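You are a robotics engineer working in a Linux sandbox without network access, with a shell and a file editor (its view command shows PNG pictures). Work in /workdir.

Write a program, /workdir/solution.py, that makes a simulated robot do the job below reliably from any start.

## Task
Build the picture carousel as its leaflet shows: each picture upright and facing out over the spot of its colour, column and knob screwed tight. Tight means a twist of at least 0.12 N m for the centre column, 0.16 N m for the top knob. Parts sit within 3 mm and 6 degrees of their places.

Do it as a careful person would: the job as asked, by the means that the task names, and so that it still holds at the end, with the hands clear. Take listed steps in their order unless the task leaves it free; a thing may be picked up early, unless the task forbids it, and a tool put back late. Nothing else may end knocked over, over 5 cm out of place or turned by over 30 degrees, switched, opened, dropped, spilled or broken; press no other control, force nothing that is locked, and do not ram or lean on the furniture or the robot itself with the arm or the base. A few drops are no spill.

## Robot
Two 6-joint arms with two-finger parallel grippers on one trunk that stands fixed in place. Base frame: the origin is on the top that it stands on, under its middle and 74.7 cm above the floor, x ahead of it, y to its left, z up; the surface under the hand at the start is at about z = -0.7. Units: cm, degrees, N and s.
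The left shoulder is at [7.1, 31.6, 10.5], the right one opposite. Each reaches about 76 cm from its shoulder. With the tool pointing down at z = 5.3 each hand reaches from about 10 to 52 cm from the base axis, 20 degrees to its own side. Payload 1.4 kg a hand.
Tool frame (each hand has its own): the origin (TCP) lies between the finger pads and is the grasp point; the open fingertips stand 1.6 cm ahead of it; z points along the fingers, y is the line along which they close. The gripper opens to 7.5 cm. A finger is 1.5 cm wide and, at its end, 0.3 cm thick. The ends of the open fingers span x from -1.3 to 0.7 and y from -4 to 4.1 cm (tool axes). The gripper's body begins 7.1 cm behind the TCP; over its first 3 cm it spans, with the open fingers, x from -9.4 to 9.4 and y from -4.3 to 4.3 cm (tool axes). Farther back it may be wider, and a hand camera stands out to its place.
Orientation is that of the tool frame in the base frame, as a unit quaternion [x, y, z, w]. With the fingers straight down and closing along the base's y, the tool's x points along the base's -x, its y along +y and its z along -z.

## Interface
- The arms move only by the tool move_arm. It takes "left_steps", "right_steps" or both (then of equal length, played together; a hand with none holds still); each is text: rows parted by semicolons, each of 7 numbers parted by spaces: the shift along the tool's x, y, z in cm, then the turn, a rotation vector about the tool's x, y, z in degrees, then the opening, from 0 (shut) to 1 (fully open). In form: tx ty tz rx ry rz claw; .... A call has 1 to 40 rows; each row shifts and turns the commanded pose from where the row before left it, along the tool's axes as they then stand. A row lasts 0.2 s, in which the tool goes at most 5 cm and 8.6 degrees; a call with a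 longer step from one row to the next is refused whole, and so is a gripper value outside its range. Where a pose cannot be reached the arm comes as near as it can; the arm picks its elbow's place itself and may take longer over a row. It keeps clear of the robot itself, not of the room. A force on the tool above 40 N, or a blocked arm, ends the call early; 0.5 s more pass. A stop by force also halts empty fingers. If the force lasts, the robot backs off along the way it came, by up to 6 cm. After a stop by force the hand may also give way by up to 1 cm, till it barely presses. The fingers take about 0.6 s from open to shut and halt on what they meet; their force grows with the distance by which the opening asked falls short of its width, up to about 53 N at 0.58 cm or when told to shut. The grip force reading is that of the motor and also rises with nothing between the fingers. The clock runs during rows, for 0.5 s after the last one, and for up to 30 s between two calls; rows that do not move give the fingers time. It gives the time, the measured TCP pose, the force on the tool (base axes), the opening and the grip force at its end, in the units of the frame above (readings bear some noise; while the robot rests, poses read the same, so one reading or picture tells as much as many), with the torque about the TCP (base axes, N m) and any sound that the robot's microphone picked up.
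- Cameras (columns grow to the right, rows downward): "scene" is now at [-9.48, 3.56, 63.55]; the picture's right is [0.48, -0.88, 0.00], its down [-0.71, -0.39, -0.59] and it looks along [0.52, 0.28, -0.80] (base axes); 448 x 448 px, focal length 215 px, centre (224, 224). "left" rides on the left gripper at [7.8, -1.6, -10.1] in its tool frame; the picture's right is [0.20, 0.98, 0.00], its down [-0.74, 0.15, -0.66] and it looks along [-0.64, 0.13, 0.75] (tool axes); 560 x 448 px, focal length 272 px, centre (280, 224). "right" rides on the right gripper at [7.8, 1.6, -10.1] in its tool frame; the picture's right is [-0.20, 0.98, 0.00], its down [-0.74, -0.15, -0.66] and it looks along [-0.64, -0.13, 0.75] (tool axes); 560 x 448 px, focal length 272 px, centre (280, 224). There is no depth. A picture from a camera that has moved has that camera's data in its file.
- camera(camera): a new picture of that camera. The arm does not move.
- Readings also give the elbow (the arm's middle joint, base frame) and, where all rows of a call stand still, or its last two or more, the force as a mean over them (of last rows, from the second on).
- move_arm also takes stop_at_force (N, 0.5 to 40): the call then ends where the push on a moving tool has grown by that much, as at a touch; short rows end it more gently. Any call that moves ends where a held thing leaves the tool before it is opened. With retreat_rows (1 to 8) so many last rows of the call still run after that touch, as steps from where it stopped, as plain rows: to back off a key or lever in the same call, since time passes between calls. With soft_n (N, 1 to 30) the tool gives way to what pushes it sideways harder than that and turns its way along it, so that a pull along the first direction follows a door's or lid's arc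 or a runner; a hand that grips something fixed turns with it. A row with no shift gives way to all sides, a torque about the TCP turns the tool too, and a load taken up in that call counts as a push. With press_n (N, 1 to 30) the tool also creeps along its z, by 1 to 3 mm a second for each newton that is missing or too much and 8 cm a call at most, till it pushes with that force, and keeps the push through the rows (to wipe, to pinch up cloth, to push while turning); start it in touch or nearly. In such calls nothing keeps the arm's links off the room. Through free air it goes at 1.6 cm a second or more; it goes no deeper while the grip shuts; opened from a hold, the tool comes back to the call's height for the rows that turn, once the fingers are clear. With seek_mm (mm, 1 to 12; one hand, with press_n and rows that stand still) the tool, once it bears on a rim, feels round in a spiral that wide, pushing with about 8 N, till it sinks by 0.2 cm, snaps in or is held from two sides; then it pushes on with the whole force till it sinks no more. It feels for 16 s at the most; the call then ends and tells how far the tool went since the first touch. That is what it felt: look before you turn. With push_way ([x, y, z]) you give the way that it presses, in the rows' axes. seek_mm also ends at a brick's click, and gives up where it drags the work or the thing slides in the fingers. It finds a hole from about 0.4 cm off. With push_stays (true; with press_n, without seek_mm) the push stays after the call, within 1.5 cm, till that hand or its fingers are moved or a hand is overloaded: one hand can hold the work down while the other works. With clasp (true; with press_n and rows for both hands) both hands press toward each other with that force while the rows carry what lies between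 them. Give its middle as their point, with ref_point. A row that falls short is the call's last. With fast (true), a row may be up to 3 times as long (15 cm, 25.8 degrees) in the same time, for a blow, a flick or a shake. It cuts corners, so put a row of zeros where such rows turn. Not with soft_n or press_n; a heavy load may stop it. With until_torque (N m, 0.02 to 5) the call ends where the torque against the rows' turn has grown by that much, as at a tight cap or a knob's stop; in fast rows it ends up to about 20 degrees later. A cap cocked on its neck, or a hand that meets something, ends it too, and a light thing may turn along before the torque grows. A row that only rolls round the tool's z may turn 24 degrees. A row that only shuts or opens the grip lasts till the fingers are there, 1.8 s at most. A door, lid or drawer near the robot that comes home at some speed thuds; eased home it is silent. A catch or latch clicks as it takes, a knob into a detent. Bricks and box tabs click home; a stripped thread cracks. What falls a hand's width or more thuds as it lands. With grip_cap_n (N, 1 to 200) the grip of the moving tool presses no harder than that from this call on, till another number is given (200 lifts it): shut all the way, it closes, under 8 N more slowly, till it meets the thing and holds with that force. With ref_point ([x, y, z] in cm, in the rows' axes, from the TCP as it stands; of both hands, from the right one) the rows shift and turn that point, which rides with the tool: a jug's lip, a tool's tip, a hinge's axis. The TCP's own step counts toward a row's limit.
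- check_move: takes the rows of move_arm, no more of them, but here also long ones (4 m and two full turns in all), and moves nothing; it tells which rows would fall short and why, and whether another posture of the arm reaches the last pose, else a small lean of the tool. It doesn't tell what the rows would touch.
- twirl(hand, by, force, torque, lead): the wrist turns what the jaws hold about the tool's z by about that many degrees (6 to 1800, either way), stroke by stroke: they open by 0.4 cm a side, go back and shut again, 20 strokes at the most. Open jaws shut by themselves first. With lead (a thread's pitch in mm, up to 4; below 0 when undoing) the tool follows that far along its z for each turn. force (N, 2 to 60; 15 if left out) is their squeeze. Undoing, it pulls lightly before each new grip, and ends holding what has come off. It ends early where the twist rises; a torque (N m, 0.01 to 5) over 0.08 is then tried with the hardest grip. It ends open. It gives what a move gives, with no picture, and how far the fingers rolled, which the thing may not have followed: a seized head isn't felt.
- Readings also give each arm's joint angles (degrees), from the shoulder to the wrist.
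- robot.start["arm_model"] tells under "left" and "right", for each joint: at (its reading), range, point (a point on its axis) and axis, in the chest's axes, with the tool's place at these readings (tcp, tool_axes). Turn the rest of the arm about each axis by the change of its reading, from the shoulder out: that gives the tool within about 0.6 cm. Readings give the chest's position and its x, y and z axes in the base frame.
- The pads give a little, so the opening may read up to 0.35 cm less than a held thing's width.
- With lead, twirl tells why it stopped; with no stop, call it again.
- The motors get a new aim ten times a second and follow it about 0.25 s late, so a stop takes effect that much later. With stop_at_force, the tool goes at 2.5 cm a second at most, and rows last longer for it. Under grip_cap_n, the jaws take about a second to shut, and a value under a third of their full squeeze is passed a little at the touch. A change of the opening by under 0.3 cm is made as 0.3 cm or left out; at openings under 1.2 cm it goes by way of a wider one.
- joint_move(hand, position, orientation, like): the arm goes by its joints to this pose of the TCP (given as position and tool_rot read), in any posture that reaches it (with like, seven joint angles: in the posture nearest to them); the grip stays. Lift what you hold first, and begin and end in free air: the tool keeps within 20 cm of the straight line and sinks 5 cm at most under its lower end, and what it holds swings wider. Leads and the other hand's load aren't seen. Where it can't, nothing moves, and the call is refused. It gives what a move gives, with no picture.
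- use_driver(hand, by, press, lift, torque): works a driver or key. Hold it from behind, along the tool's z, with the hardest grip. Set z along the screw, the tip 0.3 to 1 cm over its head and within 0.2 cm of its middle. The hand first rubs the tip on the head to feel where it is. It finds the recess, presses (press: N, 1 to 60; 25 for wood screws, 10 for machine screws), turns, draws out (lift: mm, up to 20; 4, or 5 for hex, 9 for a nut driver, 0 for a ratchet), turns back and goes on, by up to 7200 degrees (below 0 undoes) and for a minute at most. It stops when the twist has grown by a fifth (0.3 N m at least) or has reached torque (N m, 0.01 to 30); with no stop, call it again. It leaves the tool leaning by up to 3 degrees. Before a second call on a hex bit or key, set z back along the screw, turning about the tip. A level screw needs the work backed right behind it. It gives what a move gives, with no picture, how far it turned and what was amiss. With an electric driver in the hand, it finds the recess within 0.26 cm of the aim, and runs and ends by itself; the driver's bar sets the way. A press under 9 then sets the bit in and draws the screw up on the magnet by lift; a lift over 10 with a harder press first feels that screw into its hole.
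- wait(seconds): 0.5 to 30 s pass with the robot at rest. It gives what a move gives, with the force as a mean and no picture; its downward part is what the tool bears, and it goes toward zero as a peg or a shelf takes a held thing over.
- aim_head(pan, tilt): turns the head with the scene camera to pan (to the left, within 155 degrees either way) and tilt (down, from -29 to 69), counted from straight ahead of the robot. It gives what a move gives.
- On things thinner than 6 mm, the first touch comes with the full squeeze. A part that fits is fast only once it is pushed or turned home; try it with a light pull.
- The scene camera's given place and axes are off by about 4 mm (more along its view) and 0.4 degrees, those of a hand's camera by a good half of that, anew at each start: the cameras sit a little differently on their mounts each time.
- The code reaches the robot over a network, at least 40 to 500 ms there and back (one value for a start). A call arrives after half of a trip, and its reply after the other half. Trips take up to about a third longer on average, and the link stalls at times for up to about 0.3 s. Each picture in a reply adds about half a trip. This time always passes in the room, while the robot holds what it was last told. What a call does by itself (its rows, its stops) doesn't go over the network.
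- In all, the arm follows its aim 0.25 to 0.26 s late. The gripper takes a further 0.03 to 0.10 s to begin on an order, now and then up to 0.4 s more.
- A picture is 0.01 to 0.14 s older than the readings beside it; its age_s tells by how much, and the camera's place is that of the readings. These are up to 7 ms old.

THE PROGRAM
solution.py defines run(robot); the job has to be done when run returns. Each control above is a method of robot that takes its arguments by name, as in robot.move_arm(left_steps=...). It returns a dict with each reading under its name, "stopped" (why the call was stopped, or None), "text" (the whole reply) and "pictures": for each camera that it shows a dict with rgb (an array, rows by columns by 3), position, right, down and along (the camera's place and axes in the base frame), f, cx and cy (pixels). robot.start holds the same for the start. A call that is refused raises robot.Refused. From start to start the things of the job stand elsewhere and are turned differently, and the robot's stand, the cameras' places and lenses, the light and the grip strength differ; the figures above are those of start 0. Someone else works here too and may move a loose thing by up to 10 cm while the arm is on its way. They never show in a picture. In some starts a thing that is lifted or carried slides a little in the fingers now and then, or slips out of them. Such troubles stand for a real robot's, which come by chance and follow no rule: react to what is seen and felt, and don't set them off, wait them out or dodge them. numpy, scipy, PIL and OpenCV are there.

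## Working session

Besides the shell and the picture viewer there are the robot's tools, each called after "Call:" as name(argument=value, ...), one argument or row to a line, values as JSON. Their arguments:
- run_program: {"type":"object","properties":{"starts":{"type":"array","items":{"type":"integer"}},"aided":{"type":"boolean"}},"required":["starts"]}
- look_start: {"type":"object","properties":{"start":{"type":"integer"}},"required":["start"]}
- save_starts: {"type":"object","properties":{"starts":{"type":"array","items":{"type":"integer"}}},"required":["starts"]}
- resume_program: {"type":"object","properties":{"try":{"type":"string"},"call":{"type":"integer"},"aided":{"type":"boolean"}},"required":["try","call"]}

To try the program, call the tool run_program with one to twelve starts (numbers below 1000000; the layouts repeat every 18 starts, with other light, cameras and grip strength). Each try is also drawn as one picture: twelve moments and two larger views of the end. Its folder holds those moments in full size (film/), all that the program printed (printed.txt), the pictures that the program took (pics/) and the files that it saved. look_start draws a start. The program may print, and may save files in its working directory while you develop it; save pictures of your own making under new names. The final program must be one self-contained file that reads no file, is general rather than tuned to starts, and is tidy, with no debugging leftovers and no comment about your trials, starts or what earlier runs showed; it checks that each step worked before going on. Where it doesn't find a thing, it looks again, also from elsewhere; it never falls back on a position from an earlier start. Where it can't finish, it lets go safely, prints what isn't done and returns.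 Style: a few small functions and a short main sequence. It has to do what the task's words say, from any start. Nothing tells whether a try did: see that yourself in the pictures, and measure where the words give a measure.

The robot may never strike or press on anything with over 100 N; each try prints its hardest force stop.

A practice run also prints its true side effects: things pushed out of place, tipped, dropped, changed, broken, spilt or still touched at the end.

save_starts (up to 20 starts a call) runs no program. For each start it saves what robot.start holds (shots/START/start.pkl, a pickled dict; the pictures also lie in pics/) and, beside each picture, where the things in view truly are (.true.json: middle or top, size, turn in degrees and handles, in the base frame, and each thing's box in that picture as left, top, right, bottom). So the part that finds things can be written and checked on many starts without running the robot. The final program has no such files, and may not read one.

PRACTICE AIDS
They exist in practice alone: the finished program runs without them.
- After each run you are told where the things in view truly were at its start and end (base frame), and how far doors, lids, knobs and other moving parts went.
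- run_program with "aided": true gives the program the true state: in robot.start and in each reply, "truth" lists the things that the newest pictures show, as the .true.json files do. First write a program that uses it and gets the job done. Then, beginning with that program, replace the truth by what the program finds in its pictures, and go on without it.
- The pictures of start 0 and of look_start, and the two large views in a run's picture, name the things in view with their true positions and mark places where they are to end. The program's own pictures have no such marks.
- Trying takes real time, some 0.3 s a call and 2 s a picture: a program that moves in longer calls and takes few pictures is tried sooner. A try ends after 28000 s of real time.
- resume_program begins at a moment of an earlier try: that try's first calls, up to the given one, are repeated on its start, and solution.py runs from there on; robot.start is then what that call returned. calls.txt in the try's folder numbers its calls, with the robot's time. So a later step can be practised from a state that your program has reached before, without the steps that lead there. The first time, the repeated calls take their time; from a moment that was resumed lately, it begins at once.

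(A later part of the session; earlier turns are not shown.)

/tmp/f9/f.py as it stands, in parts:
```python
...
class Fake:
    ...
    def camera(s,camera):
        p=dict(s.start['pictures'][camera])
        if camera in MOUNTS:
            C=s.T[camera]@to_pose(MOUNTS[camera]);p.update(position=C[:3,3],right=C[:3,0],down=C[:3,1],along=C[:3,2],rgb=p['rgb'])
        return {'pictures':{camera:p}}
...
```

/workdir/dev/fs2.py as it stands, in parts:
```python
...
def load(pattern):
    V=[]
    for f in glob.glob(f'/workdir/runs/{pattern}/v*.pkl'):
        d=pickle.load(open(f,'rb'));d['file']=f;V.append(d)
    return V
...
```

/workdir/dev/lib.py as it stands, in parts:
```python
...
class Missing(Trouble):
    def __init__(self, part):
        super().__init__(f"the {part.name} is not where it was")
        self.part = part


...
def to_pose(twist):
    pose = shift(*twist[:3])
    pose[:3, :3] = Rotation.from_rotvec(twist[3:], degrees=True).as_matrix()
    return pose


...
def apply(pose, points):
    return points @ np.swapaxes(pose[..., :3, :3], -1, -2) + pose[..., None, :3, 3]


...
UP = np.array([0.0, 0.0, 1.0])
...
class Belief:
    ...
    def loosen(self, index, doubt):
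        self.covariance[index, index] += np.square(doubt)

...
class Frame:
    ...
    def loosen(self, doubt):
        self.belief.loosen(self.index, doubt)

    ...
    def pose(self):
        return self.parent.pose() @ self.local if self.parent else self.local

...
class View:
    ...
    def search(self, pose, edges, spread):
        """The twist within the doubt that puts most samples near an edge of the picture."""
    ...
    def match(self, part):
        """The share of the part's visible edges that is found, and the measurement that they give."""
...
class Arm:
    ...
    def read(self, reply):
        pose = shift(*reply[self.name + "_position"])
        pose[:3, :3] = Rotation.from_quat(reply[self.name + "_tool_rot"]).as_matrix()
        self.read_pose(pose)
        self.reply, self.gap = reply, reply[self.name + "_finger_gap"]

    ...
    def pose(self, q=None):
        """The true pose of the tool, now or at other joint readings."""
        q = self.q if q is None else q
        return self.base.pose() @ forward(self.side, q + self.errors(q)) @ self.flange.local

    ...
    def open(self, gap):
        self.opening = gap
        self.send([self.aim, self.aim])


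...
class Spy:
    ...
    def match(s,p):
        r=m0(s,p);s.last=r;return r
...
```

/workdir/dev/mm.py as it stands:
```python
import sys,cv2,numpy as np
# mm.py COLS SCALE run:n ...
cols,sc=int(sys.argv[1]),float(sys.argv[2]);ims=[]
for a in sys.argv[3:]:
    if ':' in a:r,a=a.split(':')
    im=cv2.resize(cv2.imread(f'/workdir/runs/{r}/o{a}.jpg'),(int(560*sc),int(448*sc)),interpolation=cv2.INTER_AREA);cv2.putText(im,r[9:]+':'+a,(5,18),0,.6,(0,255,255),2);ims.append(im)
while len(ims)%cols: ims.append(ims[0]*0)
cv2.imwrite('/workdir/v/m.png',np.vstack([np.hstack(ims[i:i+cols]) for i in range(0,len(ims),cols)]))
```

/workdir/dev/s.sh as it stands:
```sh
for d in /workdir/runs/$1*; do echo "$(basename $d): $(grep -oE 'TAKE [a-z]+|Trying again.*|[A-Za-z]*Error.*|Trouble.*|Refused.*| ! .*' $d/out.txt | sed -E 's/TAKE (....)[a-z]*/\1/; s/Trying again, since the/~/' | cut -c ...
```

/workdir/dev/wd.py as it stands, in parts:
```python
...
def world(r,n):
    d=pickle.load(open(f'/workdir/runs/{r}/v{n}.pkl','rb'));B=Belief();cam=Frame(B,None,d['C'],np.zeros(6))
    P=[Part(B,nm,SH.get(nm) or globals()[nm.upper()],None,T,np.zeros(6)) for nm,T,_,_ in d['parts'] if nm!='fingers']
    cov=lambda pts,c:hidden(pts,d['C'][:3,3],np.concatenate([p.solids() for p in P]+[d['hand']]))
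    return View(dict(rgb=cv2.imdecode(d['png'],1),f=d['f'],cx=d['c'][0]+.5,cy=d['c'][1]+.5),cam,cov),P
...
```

Call:
run_program(
  starts=[108,109,110,111,112,114,116,119,121,123,124,125],
  aided=true,
)

```text
start 108: the program ran to its end; ended at 1640 s after 829 calls; force stops 0; side effects: none; picture: runs/033_start108/film.png
truly, at the start (base frame, cm): carousel foot middle [24.4, 12.1, 0.8], turned 128.0 degrees; turntable middle [25.5, 34.0, 1.6], turned -18.0 degrees; grooved post middle [46.2, 37.8, 5.1], turned -63.0 degrees; grooved post middle [46.0, 33.0, 5.1], turned -63.0 degrees; grooved post middle [45.7, 28.2, 5.1], turned -63.0 degrees; grooved post middle [51.0, 37.5, 5.1], turned -63.0 degrees; grooved post middle [50.8, 32.7, 5.1], turned -63.0 degrees; grooved post middle [50.5, 27.9, 5.1], turned -63.0 degrees; small red picture middle [30.3, -10.6, 4.1], turned -93.0 degrees; small yellow picture middle [24.6, -1.4, 4.1], turned -93.0 degrees; small green picture middle [37.0, -2.2, 4.1], turned -93.0 degrees; small blue picture middle [24.1, -10.2, 4.1], turned -93.0 degrees; small orange picture middle [36.5, -10.9, 4.1], turned -93.0 degrees; small purple picture middle [30.8, -1.8, 4.1], turned -93.0 degrees; carousel roof middle [23.9, 55.6, 0.3], turned -70.0 degrees; centre column middle [49.7, 43.0, 4.5], turned -86.0 degrees
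truly, at the end (base frame, cm): turntable middle [24.4, 12.1, 3.9], turned 10.0 degrees; grooved post middle [20.1, 17.1, 7.6], turned 11.0 degrees; grooved post middle [30.9, 13.3, 7.6], turned 10.0 degrees; grooved post middle [26.6, 18.3, 7.6], turned -50.0 degrees; grooved post middle [22.2, 5.9, 7.6], turned 10.0 degrees; grooved post middle [17.9, 10.9, 7.6], turned -50.0 degrees; grooved post middle [28.7, 7.1, 7.6], turned -50.0 degrees; small red picture middle [28.8, 15.8, 7.7], turned 130.0 degrees; small yellow picture middle [23.4, 17.7, 7.7], turned -171.0 degrees; small green picture middle [19.0, 14.1, 7.7], turned -110.0 degrees; small blue picture middle [17.2, 2.2, 3.7], turned -60.0 degrees; small orange picture middle [36.5, -10.9, 4.1], turned -93.0 degrees; small purple picture middle [30.8, -1.8, 4.1], turned -93.0 degrees; carousel roof middle [23.9, 55.6, 0.3], turned -70.0 degrees; centre column middle [24.4, 12.1, 10.4], turned -97.0 degrees; top knob middle [45.1, -6.6, 0.8], turned -89.0 degrees

start 109: the program ran to its end; ended at 1055 s after 573 calls; force stops 0; side effects: none; picture: runs/033_start109/film.png
truly, at the start (base frame, cm): carousel foot middle [35.1, 10.1, 0.9], turned -65.0 degrees; nylon glide middle [44.6, -7.9, 0.4], turned 85.0 degrees; nylon glide middle [44.3, -11.5, 0.4], turned 85.0 degrees; turntable middle [30.6, 32.6, 1.7], turned -10.0 degrees; grooved post middle [47.9, 31.2, 5.2], turned -66.0 degrees; grooved post middle [47.3, 26.5, 5.2], turned -66.0 degrees; grooved post middle [46.8, 21.7, 5.2], turned -66.0 degrees; grooved post middle [52.6, 30.7, 5.2], turned -66.0 degrees; grooved post middle [52.1, 25.9, 5.2], turned -66.0 degrees; grooved post middle [51.6, 21.2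, 5.2], turned -66.0 degrees; small red picture middle [29.3, -16.2, 4.1], turned -96.0 degrees; small yellow picture middle [24.2, -6.7, 4.1], turned -96.0 degrees; small green picture middle [36.5, -8.1, 4.1], turned -96.0 degrees; small blue picture middle [23.2, -15.5, 4.1], turned -96.0 degrees; small orange picture middle [35.5, -16.9, 4.1], turned -96.0 degrees; small purple picture middle [30.3, -7.4, 4.1], turned -96.0 degrees
truly, at the end (base frame, cm): turntable middle [35.1, 10.0, 4.0], turned -157.0 degrees; grooved post middle [41.2, 12.6, 7.7], turned -97.0 degrees; grooved post middle [40.4, 6.0, 7.7], turned -157.0 degrees; grooved post middle [34.3, 3.5, 7.7], turned -98.0 degrees; grooved post middle [29.9, 14.0, 7.7], turned -98.0 degrees; grooved post middle [29.0, 7.5, 7.7], turned -157.0 degrees; grooved post middle [36.0, 16.6, 7.7], turned -38.0 degrees; small red picture middle [17.5, 12.3, -0.4], turned -38.0 degrees; small yellow picture middle [24.2, -6.7, 4.1], turned -96.0 degrees; small green picture middle [36.5, -8.1, 4.1], turned -96.0 degrees; small blue picture middle [23.2, -15.5, 4.1], turned -96.0 degrees; small orange picture middle [35.5, -16.9, 4.1], turned -96.0 degrees; small purple picture middle [30.3, -7.4, 4.1], turned -96.0 degrees; carousel roof middle [33.7, 52.8, 0.3], turned -18.0 degrees; brass collar middle [43.9, -13.5, 0.3], turned 83.0 degrees; centre column middle [35.1, 10.0, 10.5], turned 80.0 degrees

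start 110: the program ran to its end; ended at 828 s after 388 calls; force stops 0; side effects: none; picture: runs/033_start110/film.png
truly, at the start (base frame, cm): carousel foot middle [23.8, 17.2, 0.8], turned -122.0 degrees; turntable middle [24.8, 35.8, 1.6], turned -89.0 degrees; grooved post middle [38.7, 40.8, 5.1], turned -63.0 degrees; grooved post middle [38.5, 36.0, 5.1], turned -63.0 degrees; grooved post middle [38.2, 31.3, 5.1], turned -63.0 degrees; grooved post middle [43.5, 40.6, 5.1], turned -63.0 degrees; grooved post middle [43.3, 35.8, 5.1], turned -63.0 degrees; grooved post middle [43.0, 31.0, 5.1], turned -63.0 degrees; small red picture middle [22.8, -7.5, 4.1], turned -93.0 degrees; small yellow picture middle [17.1, 1.6, 4.1], turned -93.0 degrees; small green picture middle [29.5, 0.9, 4.1], turned -93.0 degrees; small blue picture middle [16.6, -7.1, 4.1], turned -93.0 degrees; small orange picture middle [29.0, -7.9, 4.1], turned -93.0 degrees; small purple picture middle [23.3, 1.3, 4.1], turned -93.0 degrees; carousel roof middle [27.8, 59.2, 0.3], turned -3.0 degrees; brass collar middle [39.0, -7.1, 0.2], turned 88.0 degrees
truly, at the end (base frame, cm): carousel foot middle [23.8, 17.2, 0.8], turned -123.0 degrees; turntable middle [40.3, 31.3, 3.4], turned -17.0 degrees; grooved post middle [34.9, 19.9, 0.3], turned 74.0 degrees; grooved post middle [45.0, 35.7, 7.2], turned -77.0 degrees; grooved post middle [46.5, 29.3, 7.2], turned -17.0 degrees; grooved post middle [43.5, 40.5, 5.1], turned -62.0 degrees; grooved post middle [51.7, 37.3, 0.3], turned 156.0 degrees; grooved post middle [46.3, 24.3, 0.3], turned -6.0 degrees; small red picture middle [22.8, -7.5, 4.1], turned -93.0 degrees; small yellow picture middle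 [17.1, 1.6, 4.1], turned -93.0 degrees; small green picture middle [29.5, 0.9, 4.1], turned -93.0 degrees; small blue picture middle [16.6, -7.1, 4.1], turned -93.0 degrees; small orange picture middle [29.0, -7.9, 4.1], turned -93.0 degrees; small purple picture middle [23.3, 1.3, 4.1], turned -93.0 degrees; carousel roof middle [27.8, 59.2, 0.3], turned -3.0 degrees; brass collar middle [39.0, -7.1, 0.2], turned 88.0 degrees

start 111: the program ran to its end; ended at 716 s after 428 calls; force stops 0; side effects: none; picture: runs/033_start111/film.png
truly, at the start (base frame, cm): carousel foot middle [18.8, 9.0, 0.8], turned -30.0 degrees; nylon glide middle [43.5, -7.7, 0.3], turned 83.0 degrees; turntable middle [30.2, 31.3, 1.6], turned -95.0 degrees; grooved post middle [43.3, 35.8, 5.1], turned -61.0 degrees; grooved post middle [43.2, 31.0, 5.1], turned -61.0 degrees; grooved post middle [43.0, 26.2, 5.1], turned -61.0 degrees; grooved post middle [48.1, 35.7, 5.1], turned -61.0 degrees; grooved post middle [48.0, 30.9, 5.1], turned -61.0 degrees; grooved post middle [47.8, 26.1, 5.1], turned -61.0 degrees; small red picture middle [29.0, -13.1, 4.0], turned -91.0 degrees; small yellow picture middle [23.0, -4.2, 4.0], turned -91.0 degrees; small green picture middle [35.4, -4.4, 4.0], turned -91.0 degrees; small blue picture middle [22.8, -12.9, 4.0], turned -91.0 degrees; small orange picture middle [35.2, -13.2, 4.0], turned -91.0 degrees; small purple picture middle [29.2, -4.3, 4.0], turned -91.0 degrees; carousel roof middle [28.3, 53.7, 0.2], turned 168.0 degrees
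truly, at the end (base frame, cm): turntable middle [18.7, 9.0, 3.8], turned -177.0 degrees; grooved post middle [25.3, 9.3, 7.6], turned -117.0 degrees; grooved post middle [22.3, 3.5, 7.6], turned -177.0 degrees; grooved post middle [15.7, 3.2, 7.6], turned -118.0 degrees; grooved post middle [53.5, 36.0, 1.2], turned -93.0 degrees; grooved post middle [12.2, 8.8, 7.6], turned -177.0 degrees; grooved post middle [21.8, 14.9, 7.6], turned -58.0 degrees; small red picture middle [29.0, -13.1, 4.0], turned -91.0 degrees; small yellow picture middle [23.2, -4.2, 4.0], turned -91.0 degrees; small green picture middle [35.4, -4.4, 4.0], turned -91.0 degrees; small blue picture middle [22.8, -12.9, 4.0], turned -91.0 degrees; small orange picture middle [35.2, -13.2, 4.0], turned -91.0 degrees; small purple picture middle [29.2, -4.3, 4.0], turned -91.0 degrees; carousel roof middle [28.3, 53.7, 0.2], turned 168.0 degrees; centre column middle [18.7, 9.0, 10.4], turned -87.0 degrees; top knob middle [42.5, -15.8, 0.7], turned -97.0 degrees

start 112: the program ran to its end; ended at 900 s after 493 calls; force stops 0; side effects: none; picture: runs/033_start112/film.png
truly, at the start (base frame, cm): carousel foot middle [27.7, 29.6, 1.1], turned 92.0 degrees; turntable middle [19.8, 51.2, 1.9], turned -16.0 degrees; grooved post middle [44.3, 55.8, 5.4], turned -63.0 degrees; grooved post middle [44.1, 51.0, 5.4], turned -63.0 degrees; grooved post middle [43.8, 46.2, 5.4], turned -63.0 degrees; grooved post middle [49.1, 55.5, 5.4], turned -63.0 degrees; grooved post middle [48.9, 50.7, 5.4], turned -63.0 degrees; grooved post middle [48.6, 45.9, 5.4], turned -63.0 degrees; small red picture middle [28.6, 7.4, 4.3], turned -93.0 degrees; small yellow picture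 middle [22.9, 16.5, 4.3], turned -93.0 degrees; small green picture middle [35.2, 15.8, 4.3], turned -93.0 degrees; small blue picture middle [22.4, 7.7, 4.3], turned -93.0 degrees; small orange picture middle [34.8, 7.0, 4.3], turned -93.0 degrees; small purple picture middle [29.1, 16.1, 4.3], turned -93.0 degrees; carousel roof middle [14.7, 73.6, 0.5], turned -101.0 degrees; centre column middle [51.4, 61.1, 4.8], turned -95.0 degrees
truly, at the end (base frame, cm): turntable middle [21.8, 29.8, 4.2], turned -45.0 degrees; grooved post middle [44.3, 55.8, 5.4], turned -63.0 degrees; grooved post middle [44.1, 51.0, 5.4], turned -63.0 degrees; grooved post middle [43.8, 46.2, 5.4], turned -63.0 degrees; grooved post middle [49.1, 55.5, 5.4], turned -63.0 degrees; grooved post middle [48.9, 50.7, 5.4], turned -63.0 degrees; grooved post middle [36.7, 37.9, 0.6], turned 158.0 degrees; small red picture middle [28.6, 7.4, 4.3], turned -93.0 degrees; small yellow picture middle [22.9, 16.5, 4.3], turned -93.0 degrees; small green picture middle [35.2, 15.8, 4.3], turned -93.0 degrees; small blue picture middle [22.4, 7.7, 4.3], turned -93.0 degrees; small orange picture middle [34.8, 7.0, 4.3], turned -93.0 degrees; small purple picture middle [29.1, 16.1, 4.3], turned -93.0 degrees; carousel roof middle [14.7, 73.6, 0.5], turned -101.0 degrees; centre column middle [51.4, 61.1, 4.8], turned -95.0 degrees; top knob middle [43.0, 10.0, 1.0], turned -87.0 degrees

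start 114: the program ran to its end; ended at 2310 s after 1169 calls; force stops 0; side effects: none; picture: runs/033_start114/film.png
truly, at the start (base frame, cm): carousel foot middle [38.7, 10.0, 1.0], turned -147.0 degrees; nylon glide middle [43.8, -8.0, 0.5], turned 85.0 degrees; nylon glide middle [43.5, -11.6, 0.5], turned 85.0 degrees; nylon glide middle [43.2, -15.2, 0.5], turned 85.0 degrees; turntable middle [22.9, 31.0, 1.8], turned -166.0 degrees; grooved post middle [45.3, 31.8, 5.3], turned -65.0 degrees; grooved post middle [44.9, 27.0, 5.3], turned -65.0 degrees; grooved post middle [44.5, 22.2, 5.3], turned -65.0 degrees; grooved post middle [50.1, 31.4, 5.3], turned -65.0 degrees; grooved post middle [49.7, 26.6, 5.3], turned -65.0 degrees; grooved post middle [49.3, 21.8, 5.3], turned -65.0 degrees; small red picture middle [28.2, -16.2, 4.3], turned -95.0 degrees; small yellow picture middle [22.8, -6.9, 4.3], turned -95.0 degrees; small green picture middle [35.1, -7.9, 4.3], turned -95.0 degrees; small blue picture middle [22.0, -15.7, 4.3], turned -95.0 degrees; small orange picture middle [34.4, -16.7, 4.3], turned -95.0 degrees
truly, at the end (base frame, cm): turntable middle [38.8, 9.9, 4.1], turned 143.0 degrees; grooved post middle [44.9, 12.6, 7.8], turned 23.0 degrees; grooved post middle [39.6, 16.5, 7.8], turned 83.0 degrees; grooved post middle [33.5, 13.9, 7.8], turned 24.0 degrees; grooved post middle [38.0, 3.4, 7.8], turned 24.0 degrees; grooved post middle [32.7, 7.3, 7.8], turned 83.0 degrees; grooved post middle [44.1, 6.0, 7.8], turned 83.0 degrees; small red picture middle [33.1, 10.7, 7.9], turned -98.0 degrees; small yellow picture middle [21.3, 11.3, -0.3], turned -37.0 degrees; small green picture middle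 [35.1, -7.9, 4.3], turned -95.0 degrees; small blue picture middle [22.0, -15.7, 4.3], turned -95.0 degrees; small orange picture middle [34.4, -16.7, 4.3], turned -95.0 degrees; small purple picture middle [28.9, -7.4, 4.3], turned -95.0 degrees; carousel roof middle [28.5, 50.9, 0.5], turned 171.0 degrees; brass collar middle [42.9, -18.2, 0.4], turned 84.0 degrees; centre column middle [38.8, 9.9, 10.6], turned -108.0 degrees

start 116: the program ran to its end; ended at 1244 s after 602 calls; force stops 0; side effects: none; picture: runs/033_start116/film.png
truly, at the start (base frame, cm): carousel foot middle [23.1, 11.8, 0.5], turned 70.0 degrees; nylon glide middle [37.7, -11.0, 0.0], turned 82.0 degrees; turntable middle [26.2, 34.6, 1.3], turned -80.0 degrees; grooved post middle [40.8, 34.9, 4.8], turned -65.0 degrees; grooved post middle [40.4, 30.2, 4.8], turned -65.0 degrees; grooved post middle [39.4, 25.4, 4.9], turned -65.0 degrees; grooved post middle [45.6, 34.5, 4.8], turned -65.0 degrees; grooved post middle [45.2, 29.7, 4.8], turned -65.0 degrees; grooved post middle [44.7, 25.0, 4.8], turned -65.0 degrees; small red picture middle [23.6, -13.0, 3.8], turned -95.0 degrees; small yellow picture middle [18.1, -3.7, 3.8], turned -95.0 degrees; small green picture middle [30.5, -4.7, 3.8], turned -95.0 degrees; small blue picture middle [17.4, -12.5, 3.8], turned -95.0 degrees; small orange picture middle [29.7, -13.5, 3.8], turned -95.0 degrees; small purple picture middle [24.3, -4.2, 3.8], turned -95.0 degrees; carousel roof middle [25.8, 59.2, 0.0], turned -65.0 degrees
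truly, at the end (base frame, cm): turntable middle [23.2, 11.8, 3.6], turned 175.0 degrees; grooved post middle [25.9, 5.8, 7.3], turned -65.0 degrees; grooved post middle [27.0, 17.2, 7.3], turned -65.0 degrees; grooved post middle [29.7, 11.2, 7.3], turned -5.0 degrees; grooved post middle [16.6, 12.4, 7.3], turned -65.0 degrees; grooved post middle [19.4, 6.4, 7.3], turned -5.0 degrees; grooved post middle [20.4, 17.8, 7.3], turned -5.0 degrees; small red picture middle [13.7, -2.9, 0.3], turned -95.0 degrees; small yellow picture middle [18.4, -3.7, 3.8], turned -95.0 degrees; small green picture middle [30.5, -4.7, 3.8], turned -95.0 degrees; small blue picture middle [17.4, -12.5, 3.8], turned -95.0 degrees; small orange picture middle [29.7, -13.5, 3.8], turned -95.0 degrees; small purple picture middle [24.3, -4.2, 3.8], turned -95.0 degrees; carousel roof middle [25.8, 59.2, 0.0], turned -65.0 degrees; brass collar middle [37.1, -14.7, -0.1], turned 82.0 degrees; centre column middle [23.2, 11.8, 10.1], turned 174.0 degrees

start 119: the program ran to its end; ended at 1026 s after 593 calls; force stops 0; side effects: pc red is still touched; picture: runs/033_start119/film.png
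truly, at the start (base frame, cm): carousel foot middle [33.2, 38.9, 1.1], turned 100.0 degrees; turntable middle [12.8, 53.4, 1.9], turned 122.0 degrees; grooved post middle [41.9, 63.0, 5.4], turned -58.0 degrees; grooved post middle [42.1, 58.2, 5.4], turned -58.0 degrees; grooved post middle [42.2, 53.4, 5.4], turned -58.0 degrees; grooved post middle [46.7, 63.2, 5.4], turned -58.0 degrees; grooved post middle [46.9, 58.4, 5.4], turned -58.0 degrees; grooved post middle [47.0, 53.6, 5.4], turned -58.0 degrees; small red picture middle [30.6, 13.4, 4.4], turned -88.0 degrees; small yellow picture middle [24.1, 21.9, 4.4], turned -88.0 degrees; small green picture middle [36.5, 22.4, 4.4], turned -88.0 degrees; small blue picture middle [24.4, 13.1, 4.4], turned -88.0 degrees; small orange picture middle [36.8, 13.6, 4.4], turned -88.0 degrees; small purple picture middle [30.3, 22.2, 4.4], turned -88.0 degrees; carousel roof middle [16.9, 77.5, 0.6], turned -93.0 degrees; centre column middle [46.8, 70.1, 4.8], turned -120.0 degrees
truly, at the end (base frame, cm): turntable middle [33.2, 38.9, 4.2], turned -111.0 degrees; grooved post middle [26.7, 37.9, 7.9], turned -171.0 degrees; grooved post middle [30.8, 32.7, 7.9], turned -111.0 degrees; grooved post middle [37.4, 33.7, 7.9], turned -171.0 degrees; grooved post middle [29.1, 44.0, 7.9], turned -111.0 degrees; grooved post middle [35.6, 45.0, 7.9], turned -171.0 degrees; grooved post middle [39.7, 39.9, 7.9], turned -111.0 degrees; small red picture middle [34.0, 33.2, 18.7], turned 9.0 degrees; small yellow picture middle [24.1, 21.9, 4.4], turned -88.0 degrees; small green picture middle [36.5, 22.4, 4.4], turned -88.0 degrees; small blue picture middle [24.4, 13.1, 4.4], turned -88.0 degrees; small orange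 picture middle [36.8, 13.6, 4.4], turned -88.0 degrees; small purple picture middle [30.3, 22.2, 4.4], turned -88.0 degrees; carousel roof middle [16.9, 77.5, 0.6], turned -93.0 degrees; centre column middle [33.2, 38.9, 10.7], turned 71.0 degrees; top knob middle [44.7, 10.6, 1.1], turned -86.0 degrees

start 121: the program ran to its end; ended at 958 s after 552 calls; force stops 0; side effects: none; picture: runs/033_start121/film.png
truly, at the start (base frame, cm): carousel foot middle [28.6, 7.5, 1.2], turned 36.0 degrees; nylon glide middle [46.9, -8.6, 0.6], turned 84.0 degrees; nylon glide middle [46.5, -12.2, 0.6], turned 84.0 degrees; nylon glide middle [46.1, -15.7, 0.6], turned 84.0 degrees; turntable middle [29.5, 27.1, 1.9], turned -96.0 degrees; grooved post middle [47.2, 31.1, 5.5], turned -64.0 degrees; grooved post middle [46.9, 26.4, 5.5], turned -64.0 degrees; grooved post middle [46.6, 21.6, 5.5], turned -64.0 degrees; grooved post middle [52.0, 30.8, 5.5], turned -64.0 degrees; grooved post middle [51.7, 26.0, 5.5], turned -64.0 degrees; grooved post middle [51.4, 21.2, 5.5], turned -64.0 degrees; small red picture middle [30.8, -17.1, 4.4], turned -94.0 degrees; small yellow picture middle [25.3, -7.9, 4.4], turned -94.0 degrees; small green picture middle [37.6, -8.7, 4.4], turned -94.0 degrees; small blue picture middle [24.7, -16.6, 4.4], turned -94.0 degrees; small orange picture middle [37.0, -17.5, 4.4], turned -94.0 degrees
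truly, at the end (base frame, cm): turntable middle [28.6, 7.5, 4.2], turned -167.0 degrees; grooved post middle [26.6, 1.2, 7.9], turned -107.0 degrees; grooved post middle [33.1, 2.6, 7.9], turned -167.0 degrees; grooved post middle [35.0, 8.9, 7.9], turned -107.0 degrees; grooved post middle [30.6, 13.8, 7.9], turned -168.0 degrees; grooved post middle [22.2, 6.1, 7.9], turned -169.0 degrees; grooved post middle [24.1, 12.4, 7.9], turned -108.0 degrees; small red picture middle [18.3, 11.9, 4.0], turned -47.0 degrees; small yellow picture middle [25.3, -7.9, 4.4], turned -94.0 degrees; small green picture middle [37.6, -8.7, 4.4], turned -94.0 degrees; small blue picture middle [24.7, -16.6, 4.4], turned -94.0 degrees; small orange picture middle [37.0, -17.5, 4.4], turned -94.0 degrees; small purple picture middle [31.4, -8.3, 4.4], turned -94.0 degrees; carousel roof middle [27.9, 50.9, 0.6], turned 120.0 degrees; centre column middle [28.6, 7.5, 10.7], turned 177.0 degrees; top knob middle [45.2, -23.8, 1.1], turned -96.0 degrees

start 123: the simulator could not run this start; take another

start 124: the program ran to its end; ended at 883 s after 543 calls; force stops 0; side effects: pc red is still touched; picture: runs/033_start124/film.png
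truly, at the start (base frame, cm): carousel foot middle [26.0, -6.4, 0.6], turned 144.0 degrees; nylon glide middle [42.6, -14.1, 0.1], turned 105.0 degrees; nylon glide middle [43.5, -17.6, 0.1], turned 105.0 degrees; nylon glide middle [44.4, -21.1, 0.1], turned 105.0 degrees; turntable middle [16.8, 14.5, 1.4], turned 32.0 degrees; grooved post middle [39.2, 22.5, 4.9], turned -54.0 degrees; grooved post middle [39.7, 17.8, 4.9], turned -54.0 degrees; grooved post middle [40.2, 13.0, 4.9], turned -54.0 degrees; grooved post middle [44.0, 23.0, 4.9], turned -54.0 degrees; grooved post middle [44.5, 18.3, 4.9], turned -54.0 degrees; grooved post middle [45.0, 13.5, 4.9], turned -54.0 degrees; small red picture middle [31.2, -27.7, 3.8], turned -84.0 degrees; small yellow picture middle [24.1, -19.6, 3.8], turned -84.0 degrees; small green picture middle [36.5, -18.3, 3.8], turned -84.0 degrees; small blue picture middle [25.0, -28.4, 3.8], turned -84.0 degrees; small orange picture middle [37.3, -27.1, 3.8], turned -84.0 degrees
truly, at the end (base frame, cm): turntable middle [26.0, -6.4, 3.7], turned 121.0 degrees; grooved post middle [29.2, -0.7, 7.4], turned 61.0 degrees; grooved post middle [32.6, -6.3, 7.4], turned 1.0 degrees; grooved post middle [22.6, -0.8, 7.4], turned 1.0 degrees; grooved post middle [29.4, -12.1, 7.4], turned -59.0 degrees; grooved post middle [19.4, -6.6, 7.4], turned 61.0 degrees; grooved post middle [22.8, -12.2, 7.4], turned 0.0 degrees; small red picture middle [20.9, -3.9, 18.3], turned -119.0 degrees; small yellow picture middle [24.1, -19.6, 3.8], turned -84.0 degrees; small green picture middle [36.5, -18.3, 3.8], turned -84.0 degrees; small blue picture middle [25.0, -28.4, 3.8], turned -84.0 degrees; small orange picture middle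 [37.3, -27.1, 3.8], turned -84.0 degrees; small purple picture middle [30.3, -19.0, 3.8], turned -84.0 degrees; carousel roof middle [22.4, 38.7, 0.0], turned -133.0 degrees; brass collar middle [45.3, -24.8, 0.0], turned 105.0 degrees; centre column middle [26.0, -6.4, 10.2], turned -26.0 degrees

start 125: the program ran to its end; ended at 1022 s after 557 calls; force stops 0; side effects: none; picture: runs/033_start125/film.png
truly, at the start (base frame, cm): carousel foot middle [33.2, -4.3, 1.0], turned 5.0 degrees; nylon glide middle [44.6, -18.6, 0.5], turned 91.0 degrees; nylon glide middle [44.7, -22.2, 0.5], turned 91.0 degrees; nylon glide middle [44.7, -25.8, 0.5], turned 91.0 degrees; turntable middle [14.8, 14.6, 1.8], turned -8.0 degrees; grooved post middle [44.0, 21.0, 5.3], turned -61.0 degrees; grooved post middle [43.9, 16.2, 5.3], turned -61.0 degrees; grooved post middle [43.9, 11.4, 5.3], turned -61.0 degrees; grooved post middle [48.8, 21.0, 5.3], turned -61.0 degrees; grooved post middle [48.7, 16.2, 5.3], turned -61.0 degrees; grooved post middle [48.7, 11.4, 5.3], turned -61.0 degrees; small red picture middle [30.1, -28.0, 4.2], turned -91.0 degrees; small yellow picture middle [24.1, -19.1, 4.2], turned -91.0 degrees; small green picture middle [36.5, -19.2, 4.2], turned -91.0 degrees; small blue picture middle [24.0, -27.9, 4.2], turned -91.0 degrees; small orange picture middle [36.3, -28.0, 4.2], turned -91.0 degrees
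truly, at the end (base frame, cm): turntable middle [33.1, -4.3, 4.0], turned -95.0 degrees; grooved post middle [39.1, -1.5, 7.7], turned 25.0 degrees; grooved post middle [38.5, -8.1, 7.7], turned -35.0 degrees; grooved post middle [33.7, 2.3, 7.8], turned -35.0 degrees; grooved post middle [32.5, -10.9, 7.7], turned -95.0 degrees; grooved post middle [27.7, -0.5, 7.7], turned 24.0 degrees; grooved post middle [27.1, -7.1, 7.7], turned -35.0 degrees; small red picture middle [47.4, -10.4, 3.8], turned 16.0 degrees; small yellow picture middle [24.1, -19.1, 4.2], turned -91.0 degrees; small green picture middle [36.5, -19.2, 4.2], turned -91.0 degrees; small blue picture middle [24.0, -27.9, 4.2], turned -91.0 degrees; small orange picture middle [36.3, -28.0, 4.2], turned -91.0 degrees; small purple picture middle [30.3, -19.2, 4.2], turned -91.0 degrees; carousel roof middle [24.4, 34.7, 0.4], turned 84.0 degrees; brass collar middle [44.8, -29.6, 0.4], turned 91.0 degrees; centre column middle [33.1, -4.3, 10.6], turned 134.0 degrees
```

```bash
cd /workdir; sh dev/s.sh 033 | sed 's/move_arm stopped in//g; s/; the commanded pose is now the measured//g; s/ is not where it was/ MISS/g' | cut -c1-420; sed -n '/TAKE pict/,$p' runs/033_start121/out.txt | head -14 | cut -c1-220
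```

```text
033_start108: 3 glid turn colu 6 post colu pict 2 ~ picture has slipped. colu pict 3 ~ picture has slipped. colu pict 3 ~ picture has slipped. colu pict 4 ~ picture has slipped. 
033_start109: 3 glid turn colu 6 post pict 4 ~ picture has slipped. 
033_start110: 3 glid turn colu 3 post ~ turntable MISS. ! move_arm the left upper arm leant on something, up to 9 N ~ turntable MISS. ~ post MISS. post ~ post MISS. post 
033_start111: 3 glid turn colu 6 post ~ post rack MISS. ! move_arm left hand out of reach, approached as far as the arm can: row 5 (row 5: the arm would meet the oth 3  ! move_arm right hand out of reach, approached as far as the arm can: row 2 (row 2: the arm would meet the ot 
033_start112: glid ~ foot MISS. ~re is no clear way for the left arm. 2 glid turn ~re is no clear way for the left arm. turn colu ~ column does not go in. ~ left hand could not be lined up. ~ column does not go in. ~ column has slipped. 
033_start114: 2 glid 3 ~ glide does not go in. glid turn colu 6 post 2 colu pict ~ picture has slipped. colu pict 4 ~ picture has slipped. 
033_start116: 3 glid turn colu 6 post colu pict 4 ~ picture has slipped. 
033_start119: 2 glid ~ glide MISS. 2 glid turn colu 6 post colu pict 4 ~ picture has slipped. 
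033_start121: 3 glid turn colu 6 post colu pict 4 ~ picture has slipped. 
033_start124: 3 glid turn colu 6 post 2 colu pict 4 ~ picture has slipped. 
033_start125: 3 glid turn colu 6 post colu pict 4 ~ picture has slipped. 
TAKE picture t=662.5 call=406 left pitch 25 [60, 53, 38, 68, 76, -32]
  #119 picture rack 0.73 , picture 0.73  m3.0 m1.4 m2.4 m1.9 m0.7
  #120 picture rack 0.70 , picture 0.73  m0.9
  #121 picture rack 0.66 , picture 0.75  pad 7.39 (-.12 .03) gap 0.22
  #122 picture 0.70 (-.3 -.1 -.0 -.3 2.4 .1)
  #123 turntable 0.61 , picture 0.68  ERR (-.12 .03 -.09) z 13.85 tilt 8 0
  #124 turntable 0.61 , picture 0.70  ERR (-.11 .01 -.08) z 13.85 tilt 8 0, post 0.55 , post 0.66  GRV (-.01 .02 -.18 .03) at (-.27 -.30 3.35) (-1 -7 -1) F 2 m4.5 m4.5 m3.8 m0.3
  #125 turntable 0.54 , picture 0.65  ERR (-.11 .02 -.08) z 11.35 tilt 3 0, post 0.62 (.0 .0 -.0 -2.4 1.2 .0), post 0.45  GRV (.21 .04 .01 .50) at (-.04 -.02 .82) (-0 -2 -0) F -2 m1.2 m1.5 m1.2 m1.6 m0.6
  #126 turntable 0.56 , picture 0.63  ERR (-.10 -.01 -.05) z 11.55 tilt 4 0, post 0.58 (-.0 -.0 .0 -2.5 1.2 .0), post 0.46  GRV (.22 .02 .27 .50) at (.25 .06 1.06) (-0 -2 0) F 2 m0.9
   hover (.25 .06 1.06) (-0 -2 0) F 2 dip (.82 -.05 -.07) (0 -1 0) F 1 (.82 -.05 -.07) (.82 -.05 8.63)
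  #127 turntable 0.57 , picture 0.63  ERR (-.03 .01 -.08) z 11.45 tilt 1 0, post 0.58 , post 0.43  GRV (.06 .03 -.09 .13) at (.61 .03 .91) (0 0 -0) F -2 m3.8 m0.7
  #128 turntable 0.54 , picture 0.66  ERR (-.04 .03 -.13) z 11.45 tilt 3 0, post 0.62 , post 0.49  GRV (.05 .03 -.10 .15) at (-.01 -.04 .87) (-0 -2 -0) F 1 m0.9
   hover (-.01 -.04 .87) (-0 -2 -0) F 1 dip (.09 -.11 -1.52) (0 3 -0) F 0 (.09 -.11 -1.52)
  #129 turntable 0.57 , picture 0.74  ERR (-.00 -.03 -.14) z 5.65 tilt 1 0, post 0.76 , post 0.61  GRV (.13 .01 .03 .20) at (.05 -.03 -4.95) (0 1 -0) F 1
```

```bash
cd /workdir; sed -n '/TAKE pict/,$p' runs/033_start121/out.txt | sed -n '15,16p' | cut -c1-220; grep -h 'picture has slipped' runs/033*/out.txt | grep -oE 'turntable [0-9.]+ .*ERR' | sed -E 's/\([^)]*\)//g' | awk '{printf "%s/%s ",$2,$5}' | cut -c1-500; echo; grep -hoE 'GRV \([^)]*\) at \([^)]* -[3-9]\.[0-9]+\) \([^)]*\)' runs/033*/out.txt | sed -E 's/GRV \(\S+ \S+ \S+ (\S+)\) at/\1/' | tr '\n' ';' | cut -c1-1900; echo; python3 - <<'E'
import re,glob
for f in sorted(glob.glob('/workdir/runs/033*/out.txt')):
    s=open(f).read()
    if 'TAKE pict' in s:print(f[24:27+3],''.join('o' if float(z)<-.75 else 'X' for z in re.findall(r'dip \(\S+ \S+ (\S+)\)',s[s.index('TAKE pict'):])),end=' ')
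E
python3 dev/mm.py 3 0.95 033_start121:126 129 130
```

```text
  #130 turntable 0.59 , picture 0.00 NO Trying again, since the picture has slipped.


-.15 (.02 .05 -4.81) (0 0 0);.16 (-.09 -.03 -4.91) (-0 0 0);.76 (.13 -.11 -4.74) (-0 0 0);.23 (-.13 -.05 -4.82) (-0 0 0);.38 (-.13 -.04 -8.44) (0 -1 0);.24 (-.10 .02 -4.74) (-0 1 -0);.10 (-.12 -.05 -4.74) (-0 0 0);.30 (-.18 -.10 -4.83) (0 1 0);.17 (-.18 -.13 -4.88) (-0 1 -1);.11 (-.46 -.12 -8.45) (-0 1 -0);.37 (-.09 -.07 -4.85) (-0 1 -0);.18 (-.12 -.05 -4.91) (-0 0 -0);.51 (-.09 -.11 -4.81) (-1 0 0);-.59 (-.16 -.00 -4.81) (0 1 -0);-.01 (-.42 .01 -8.31) (0 0 -0);.64 (-.03 .03 -4.75) (0 0 -0);.25 (-.25 -.06 -4.78) (-0 1 -0);-.02 (-.20 -.03 -4.69) (0 0 -0);-.05 (-.25 -.03 -4.66) (-0 0 -0);-.07 (-.24 -.11 -4.77) (-0 0 -0);.03 (-.35 -.10 -4.84) (-0 1 -0);.02 (.12 .07 -4.98) (0 1 0);.07 (.04 -.02 -4.93) (0 0 -0);-.05 (.09 -.07 -4.88) (0 0 0);.01 (.06 .04 -4.83) (0 0 0);.05 (.02 .01 -4.83) (-0 1 0);.63 (-.11 -.02 -5.34) (0 1 0);.24 (-.15 -.05 -5.20) (0 1 -0);.57 (-.17 -.09 -5.14) (-0 1 -1);.51 (-.16 -.09 -5.09) (-0 1 -0);.22 (-.41 -.02 -8.52) (-0 1 -1);.20 (.04 .00 -5.25) (0 1 0);.31 (-.03 -.06 -5.22) (0 1 0);.93 (.15 .03 -5.29) (-0 1 0);.57 (.06 -.08 -5.30) (-0 1 -0);.54 (-.03 -.05 -5.21) (-0 1 -0);.49 (-.03 -.03 -5.34) (0 1 0);.56 (-.03 -.09 -5.25) (-0 1 -0);.43 (-.01 -.13 -5.25) (-0 1 -0);.26 (-.14 .17 -4.72) (-0 0 1);.32 (-.02 .00 -4.67) (0 0 -0);.05 (-.09 .11 -4.67) (0 0 0);-.07 (-.04 .08 -4.81) (-0 0 0);-.02 (.02 .02 -4.73) (-0 0 -0);.20 (.01 .00 -4.95) (-0 1 -0);.11 (.04 -.05 -4.75) (0 0 0);.18 (-.00 -.13 -4.87) (-0 0 -0);.11 (.04 -.03 -4.89) (-0 1 -0);.16 (.05 -.03 -4.86) (0 1 -0);.20 (.05 -.03 -4.95) (0 1 -0);.66 (.15 .09 -4.82) (0 0 0);-.08 (.04 .05 -4.89) (0 0 0);.07 (-.08 -.03 -4.88) (-0 0 -0);.02 (-.05 -.08 -4.93) (-0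 1 -0);.03 (-.09 -.11 -4.90) (-0 1 -0);.10 (.14 .12 -4.90) (1 -1 -0);.01 (.04 -.12 -4.90) (0 -1 -0);-.00 (.09 .02 -4.84) (0 -0 -0);-.00 (.11 .08 -4.94) (0 -1 -0);.00 (.10 .04 -4.99) (0 -1 -0);.12 (-.11 .03 -5.06) (-0 1 0);.04 (.02 -.02 -4.98) (0 1 0

08/out oooooooooooooooooo 09/out ooooo 14/out XoXooXXXooooooooo 16/out oooXXXoo 19/out oooXXoo 21/out Xoooooo 24/out ooooo 25/out ooooo 
```

View /workdir/v/m.png

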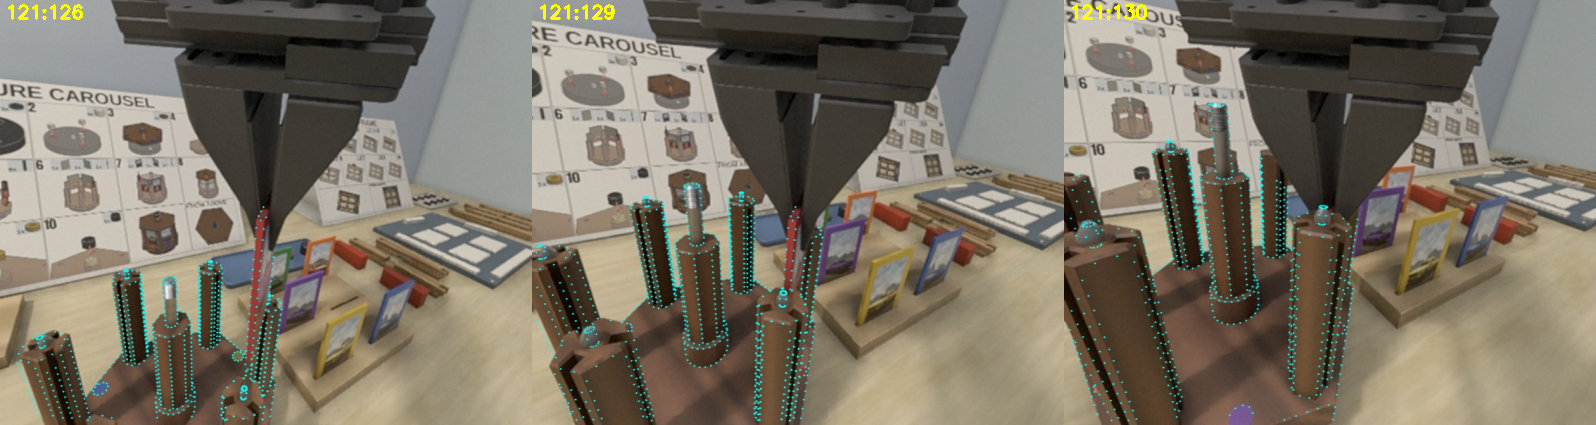

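```bash
cd /workdir/dev; python3 - <<'E'
from wd import *
for s in (1,2,3,5,7,48):
  r=f'032_start{s}';out=''
  for l in open(f'/workdir/runs/{r}/out.txt'):
    if not('DEV' in l and 'picture' in l):continue
    n=int(re.search(r'#(\d+)',l)[1]);z=re.search(r' z (\S+)',l)[1]
    v,P=world(r,n);C=v.camera.pose();tcp=apply(C,np.array([0,0,13.]))[0]
    d=pickle.load(open(f'/workdir/runs/{r}/v{n-1}.pkl','rb'));H=max([p[1] for p in d['parts'] if p[0]=='picture'],key=lambda p:p[2,3])
    M=min([p for p in P if p.name=='picture'],key=lambda p:norm((p.pose()-H)[:2,3])).pose()
    posts=sorted(sorted([p for p in P if p.name=='post'],key=lambda p:norm((p.pose()-M)[:2,3]))[:2],key=lambda p:norm((p.pose()-C)[:2,3]))
    o=[]
    for p in posts:
        a=apply(inv(M)@p.pose(),9.7*UP)[0];p.loosen([.02,.02,.02,.8,.8,.5]);s0,m0=v.match(p);p.loosen([0,0,0,4,4,0]);s1,m1=v.match(p)
        x=[((apply(inv(M)@p.pose()@to_pose(m[0]),9.7*UP)[0]-a)[0]*np.sign(a[0])) for m in (m0,m1)]
        o.append(f'{100*s0:.0f}{100*(s1-s0):+.0f}:{x[1]:.1f}')
    out+=f" {'W' if float(z)>2.1 else ''}["+' '.join(o)+']'
  print(s,out)
E
cd ..; for s in 110 111 112; do grep -m1 -B5 -A2 'Trying' runs/033_start$s/out.txt | cut -c1-250; echo; done; grep -m2 -B3 'Trying' runs/033_start114/out.txt | cut -c1-250 | head -4
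```

```text
1  [65+0:-0.1 62-1:0.1] [57+1:0.1 67-1:0.2] W[60+7:0.6 51+7:1.5]
2  [68+1:0.1 72-0:0.1] [62+0:0.1 71-2:-0.0] [64+1:0.1 65+1:-0.0] [62+1:0.1 75-1:0.1] W[54+9:0.7 54+6:0.7]
3  [61+0:0.0 61-0:0.1] [53+0:0.1 65+0:0.0] [62+0:0.0 72-0:0.2] [60-0:0.0 70-0:0.0] W[53+12:0.7 60-0:0.2] [62+2:-0.3 64-1:-0.0]
5  [58-0:0.1 74+0:0.3] [59-0:0.1 71+0:0.2] [64+1:0.0 59+1:0.1] [61+0:0.1 66-1:0.1] [58-0:0.1 67+0:0.2] [67+0:-0.1 69+0:0.1]
7  [68-0:-0.0 72-0:0.1] [63-0:0.1 67+0:-0.0] [70-0:0.3 74+0:0.1] W[59+1:0.6 28+27:1.5] [77+0:-0.2 75+0:0.2] [74+0:-0.1 71-0:0.1]
48  [61+0:0.2 68-0:0.1] [55+0:-0.1 67+0:0.3] [58+0:0.1 69-0:0.3] [58+0:-0.1 63+1:-0.0] W[35+25:0.8 54+9:1.6] [13+22:-1.7 32-0:-0.1]
  #81 post 0.76 
  #82 turntable 0.59 , post 0.59 (-.0 -.2 .2 -.3 .4 .5) ERR (.03 -.05 .68) z 3.35 tilt 3 0
  #83 turntable 0.58 , post 0.62 (-.0 -.3 .2 -.6 .2 .3) ERR (-.04 -.02 .72) z 3.35 tilt 3 0 m6.3 m1.0 m0.5
  #84 turntable 0.57 , post 0.58 (.0 -.2 .3 -.6 .1 .2) ERR (-.06 .02 .77) z 1.95 tilt 2 0 m0.7
   hover (.16 .17 .96) (2 -1 0) F 2 dip (.09 .05 -.37) (-1 0 -0) F 3 (.09 .05 -.37) (.16 .01 -.40) (.04 .01 -.33) (.09 .12 -.38) (-.04 .00 -.32) (.06 .22 -.36) (.01 -.26 -.33) (.02 .23 -.41) feel (.02 .23 -.41) (0 -0 0) F 4 MOVED turntable (.5 -.3 .7
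  #85 turntable 0.21 NO Trying again, since the turntable is not where it was.
 MOVED turntable (-.2 .3 9.3) 0 tilt 5 MOVED turntable (-49.2 44.4 -8.9) 144 tilt 4
  #86 picture rack 0.79 , turntable 0.13 NO , roof 0.71 (-.1 -.2 .2 .0 -.0 -.0), post rack 0.74 , tray 0.83 (-.1 .0 .4 -.1 -.1 .3)

   press (.01 .04 -1.01) (-0 3 -1) F 6 (.01 .04 -.01)
  #105 turntable 0.59 , post 0.75  (-.00 .01 -.02) ERR (.01 -.05 -.12) z 0.85 tilt 0 0 DEV (-.00 .01 -.02 -.04 .03 .83)
SAVE c377 call 377 t 615.0

TAKE post t=615.0 call=377 left pitch 10 [-7, 35, 65, 71, 95, 21]
  #106 post rack 0.22 NO Trying again, since the post rack is not where it was.

  #107 picture rack 0.71 , turntable 0.54 (-.1 -.2 .2 .1 .0 -.2), roof 0.69 (.0 -.3 .3 .1 -.0 -.4), post rack 0.45 (.2 .2 -.2 .0 -.0 -.1), tray 0.73 (-.4 .0 .5 -.0 -.1 -.5)

TAKE glide t=88.4 call=39 left pitch 10 [6, 22, 101, 45, 87, 0] MOVED carousel foot (-6.0 .2 .0) -1 tilt 0
  #17 tray 0.65 , glide 0.85  m1.6 m0.9 m0.4
  #18 tray 0.67 , glide 0.88  m1.0
  #19 tray 0.69 , glide 0.90  pad 0.88 (.03 .14) gap 1.25
  #20 glide 0.76 
  #21 foot 0.10 NO Trying again, since the foot is not where it was.

  #22 picture rack 0.63 , turntable 0.65 (.1 .2 -.2 -.1 .1 -.1), roof 0.60 , post rack 0.66 (.1 .2 -.2 .0 .0 -.2), foot 0.80 (-3.3 -4.9 -.3 -.0 .0 -1.5), tray 0.70 (-.6 -.2 .7 -.0 -.0 -.4)

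   hover (.15 -.27 1.43) (-2 -1 -4) F -2 dip (-.04 .04 .08) (-0 0 -4) F 4 (-.04 .04 .08) (-.03 -.02 .12) (-.12 -.11 .17) (-.05 -.08 .13) (-.10 -.15 .16) (-.01 -.08 .17) (-.22 -.83 .20) (-.08 .06 .15) feel (-.08 .06 .15) (-0 -0 0) F 2
  #44 foot 0.64 , glide 0.38  ERR (-.36 .12 .05) z 3.45 tilt 8 0 m2.8 m0.7
  #45 foot 0.66 , glide 0.48  ERR (-.34 .09 .13) z 3.45 tilt 9 0 m0.8
   hover (.19 -.21 1.63) (-2 -1 -0) F -1 dip (.02 .16 .09) (-0 -0 -0) F 4 (.02 .16 .09) (.12 .07 .15) (-.05 -.04 .15) (.02 .01 .13) (-.03 -.08 .15) (.03 -.03 .15) (-.03 -.27 .17) (-.07 .21 .11) feel (-.07 .21 .11) (-0 -0 0) F 4Trying again, since the
```

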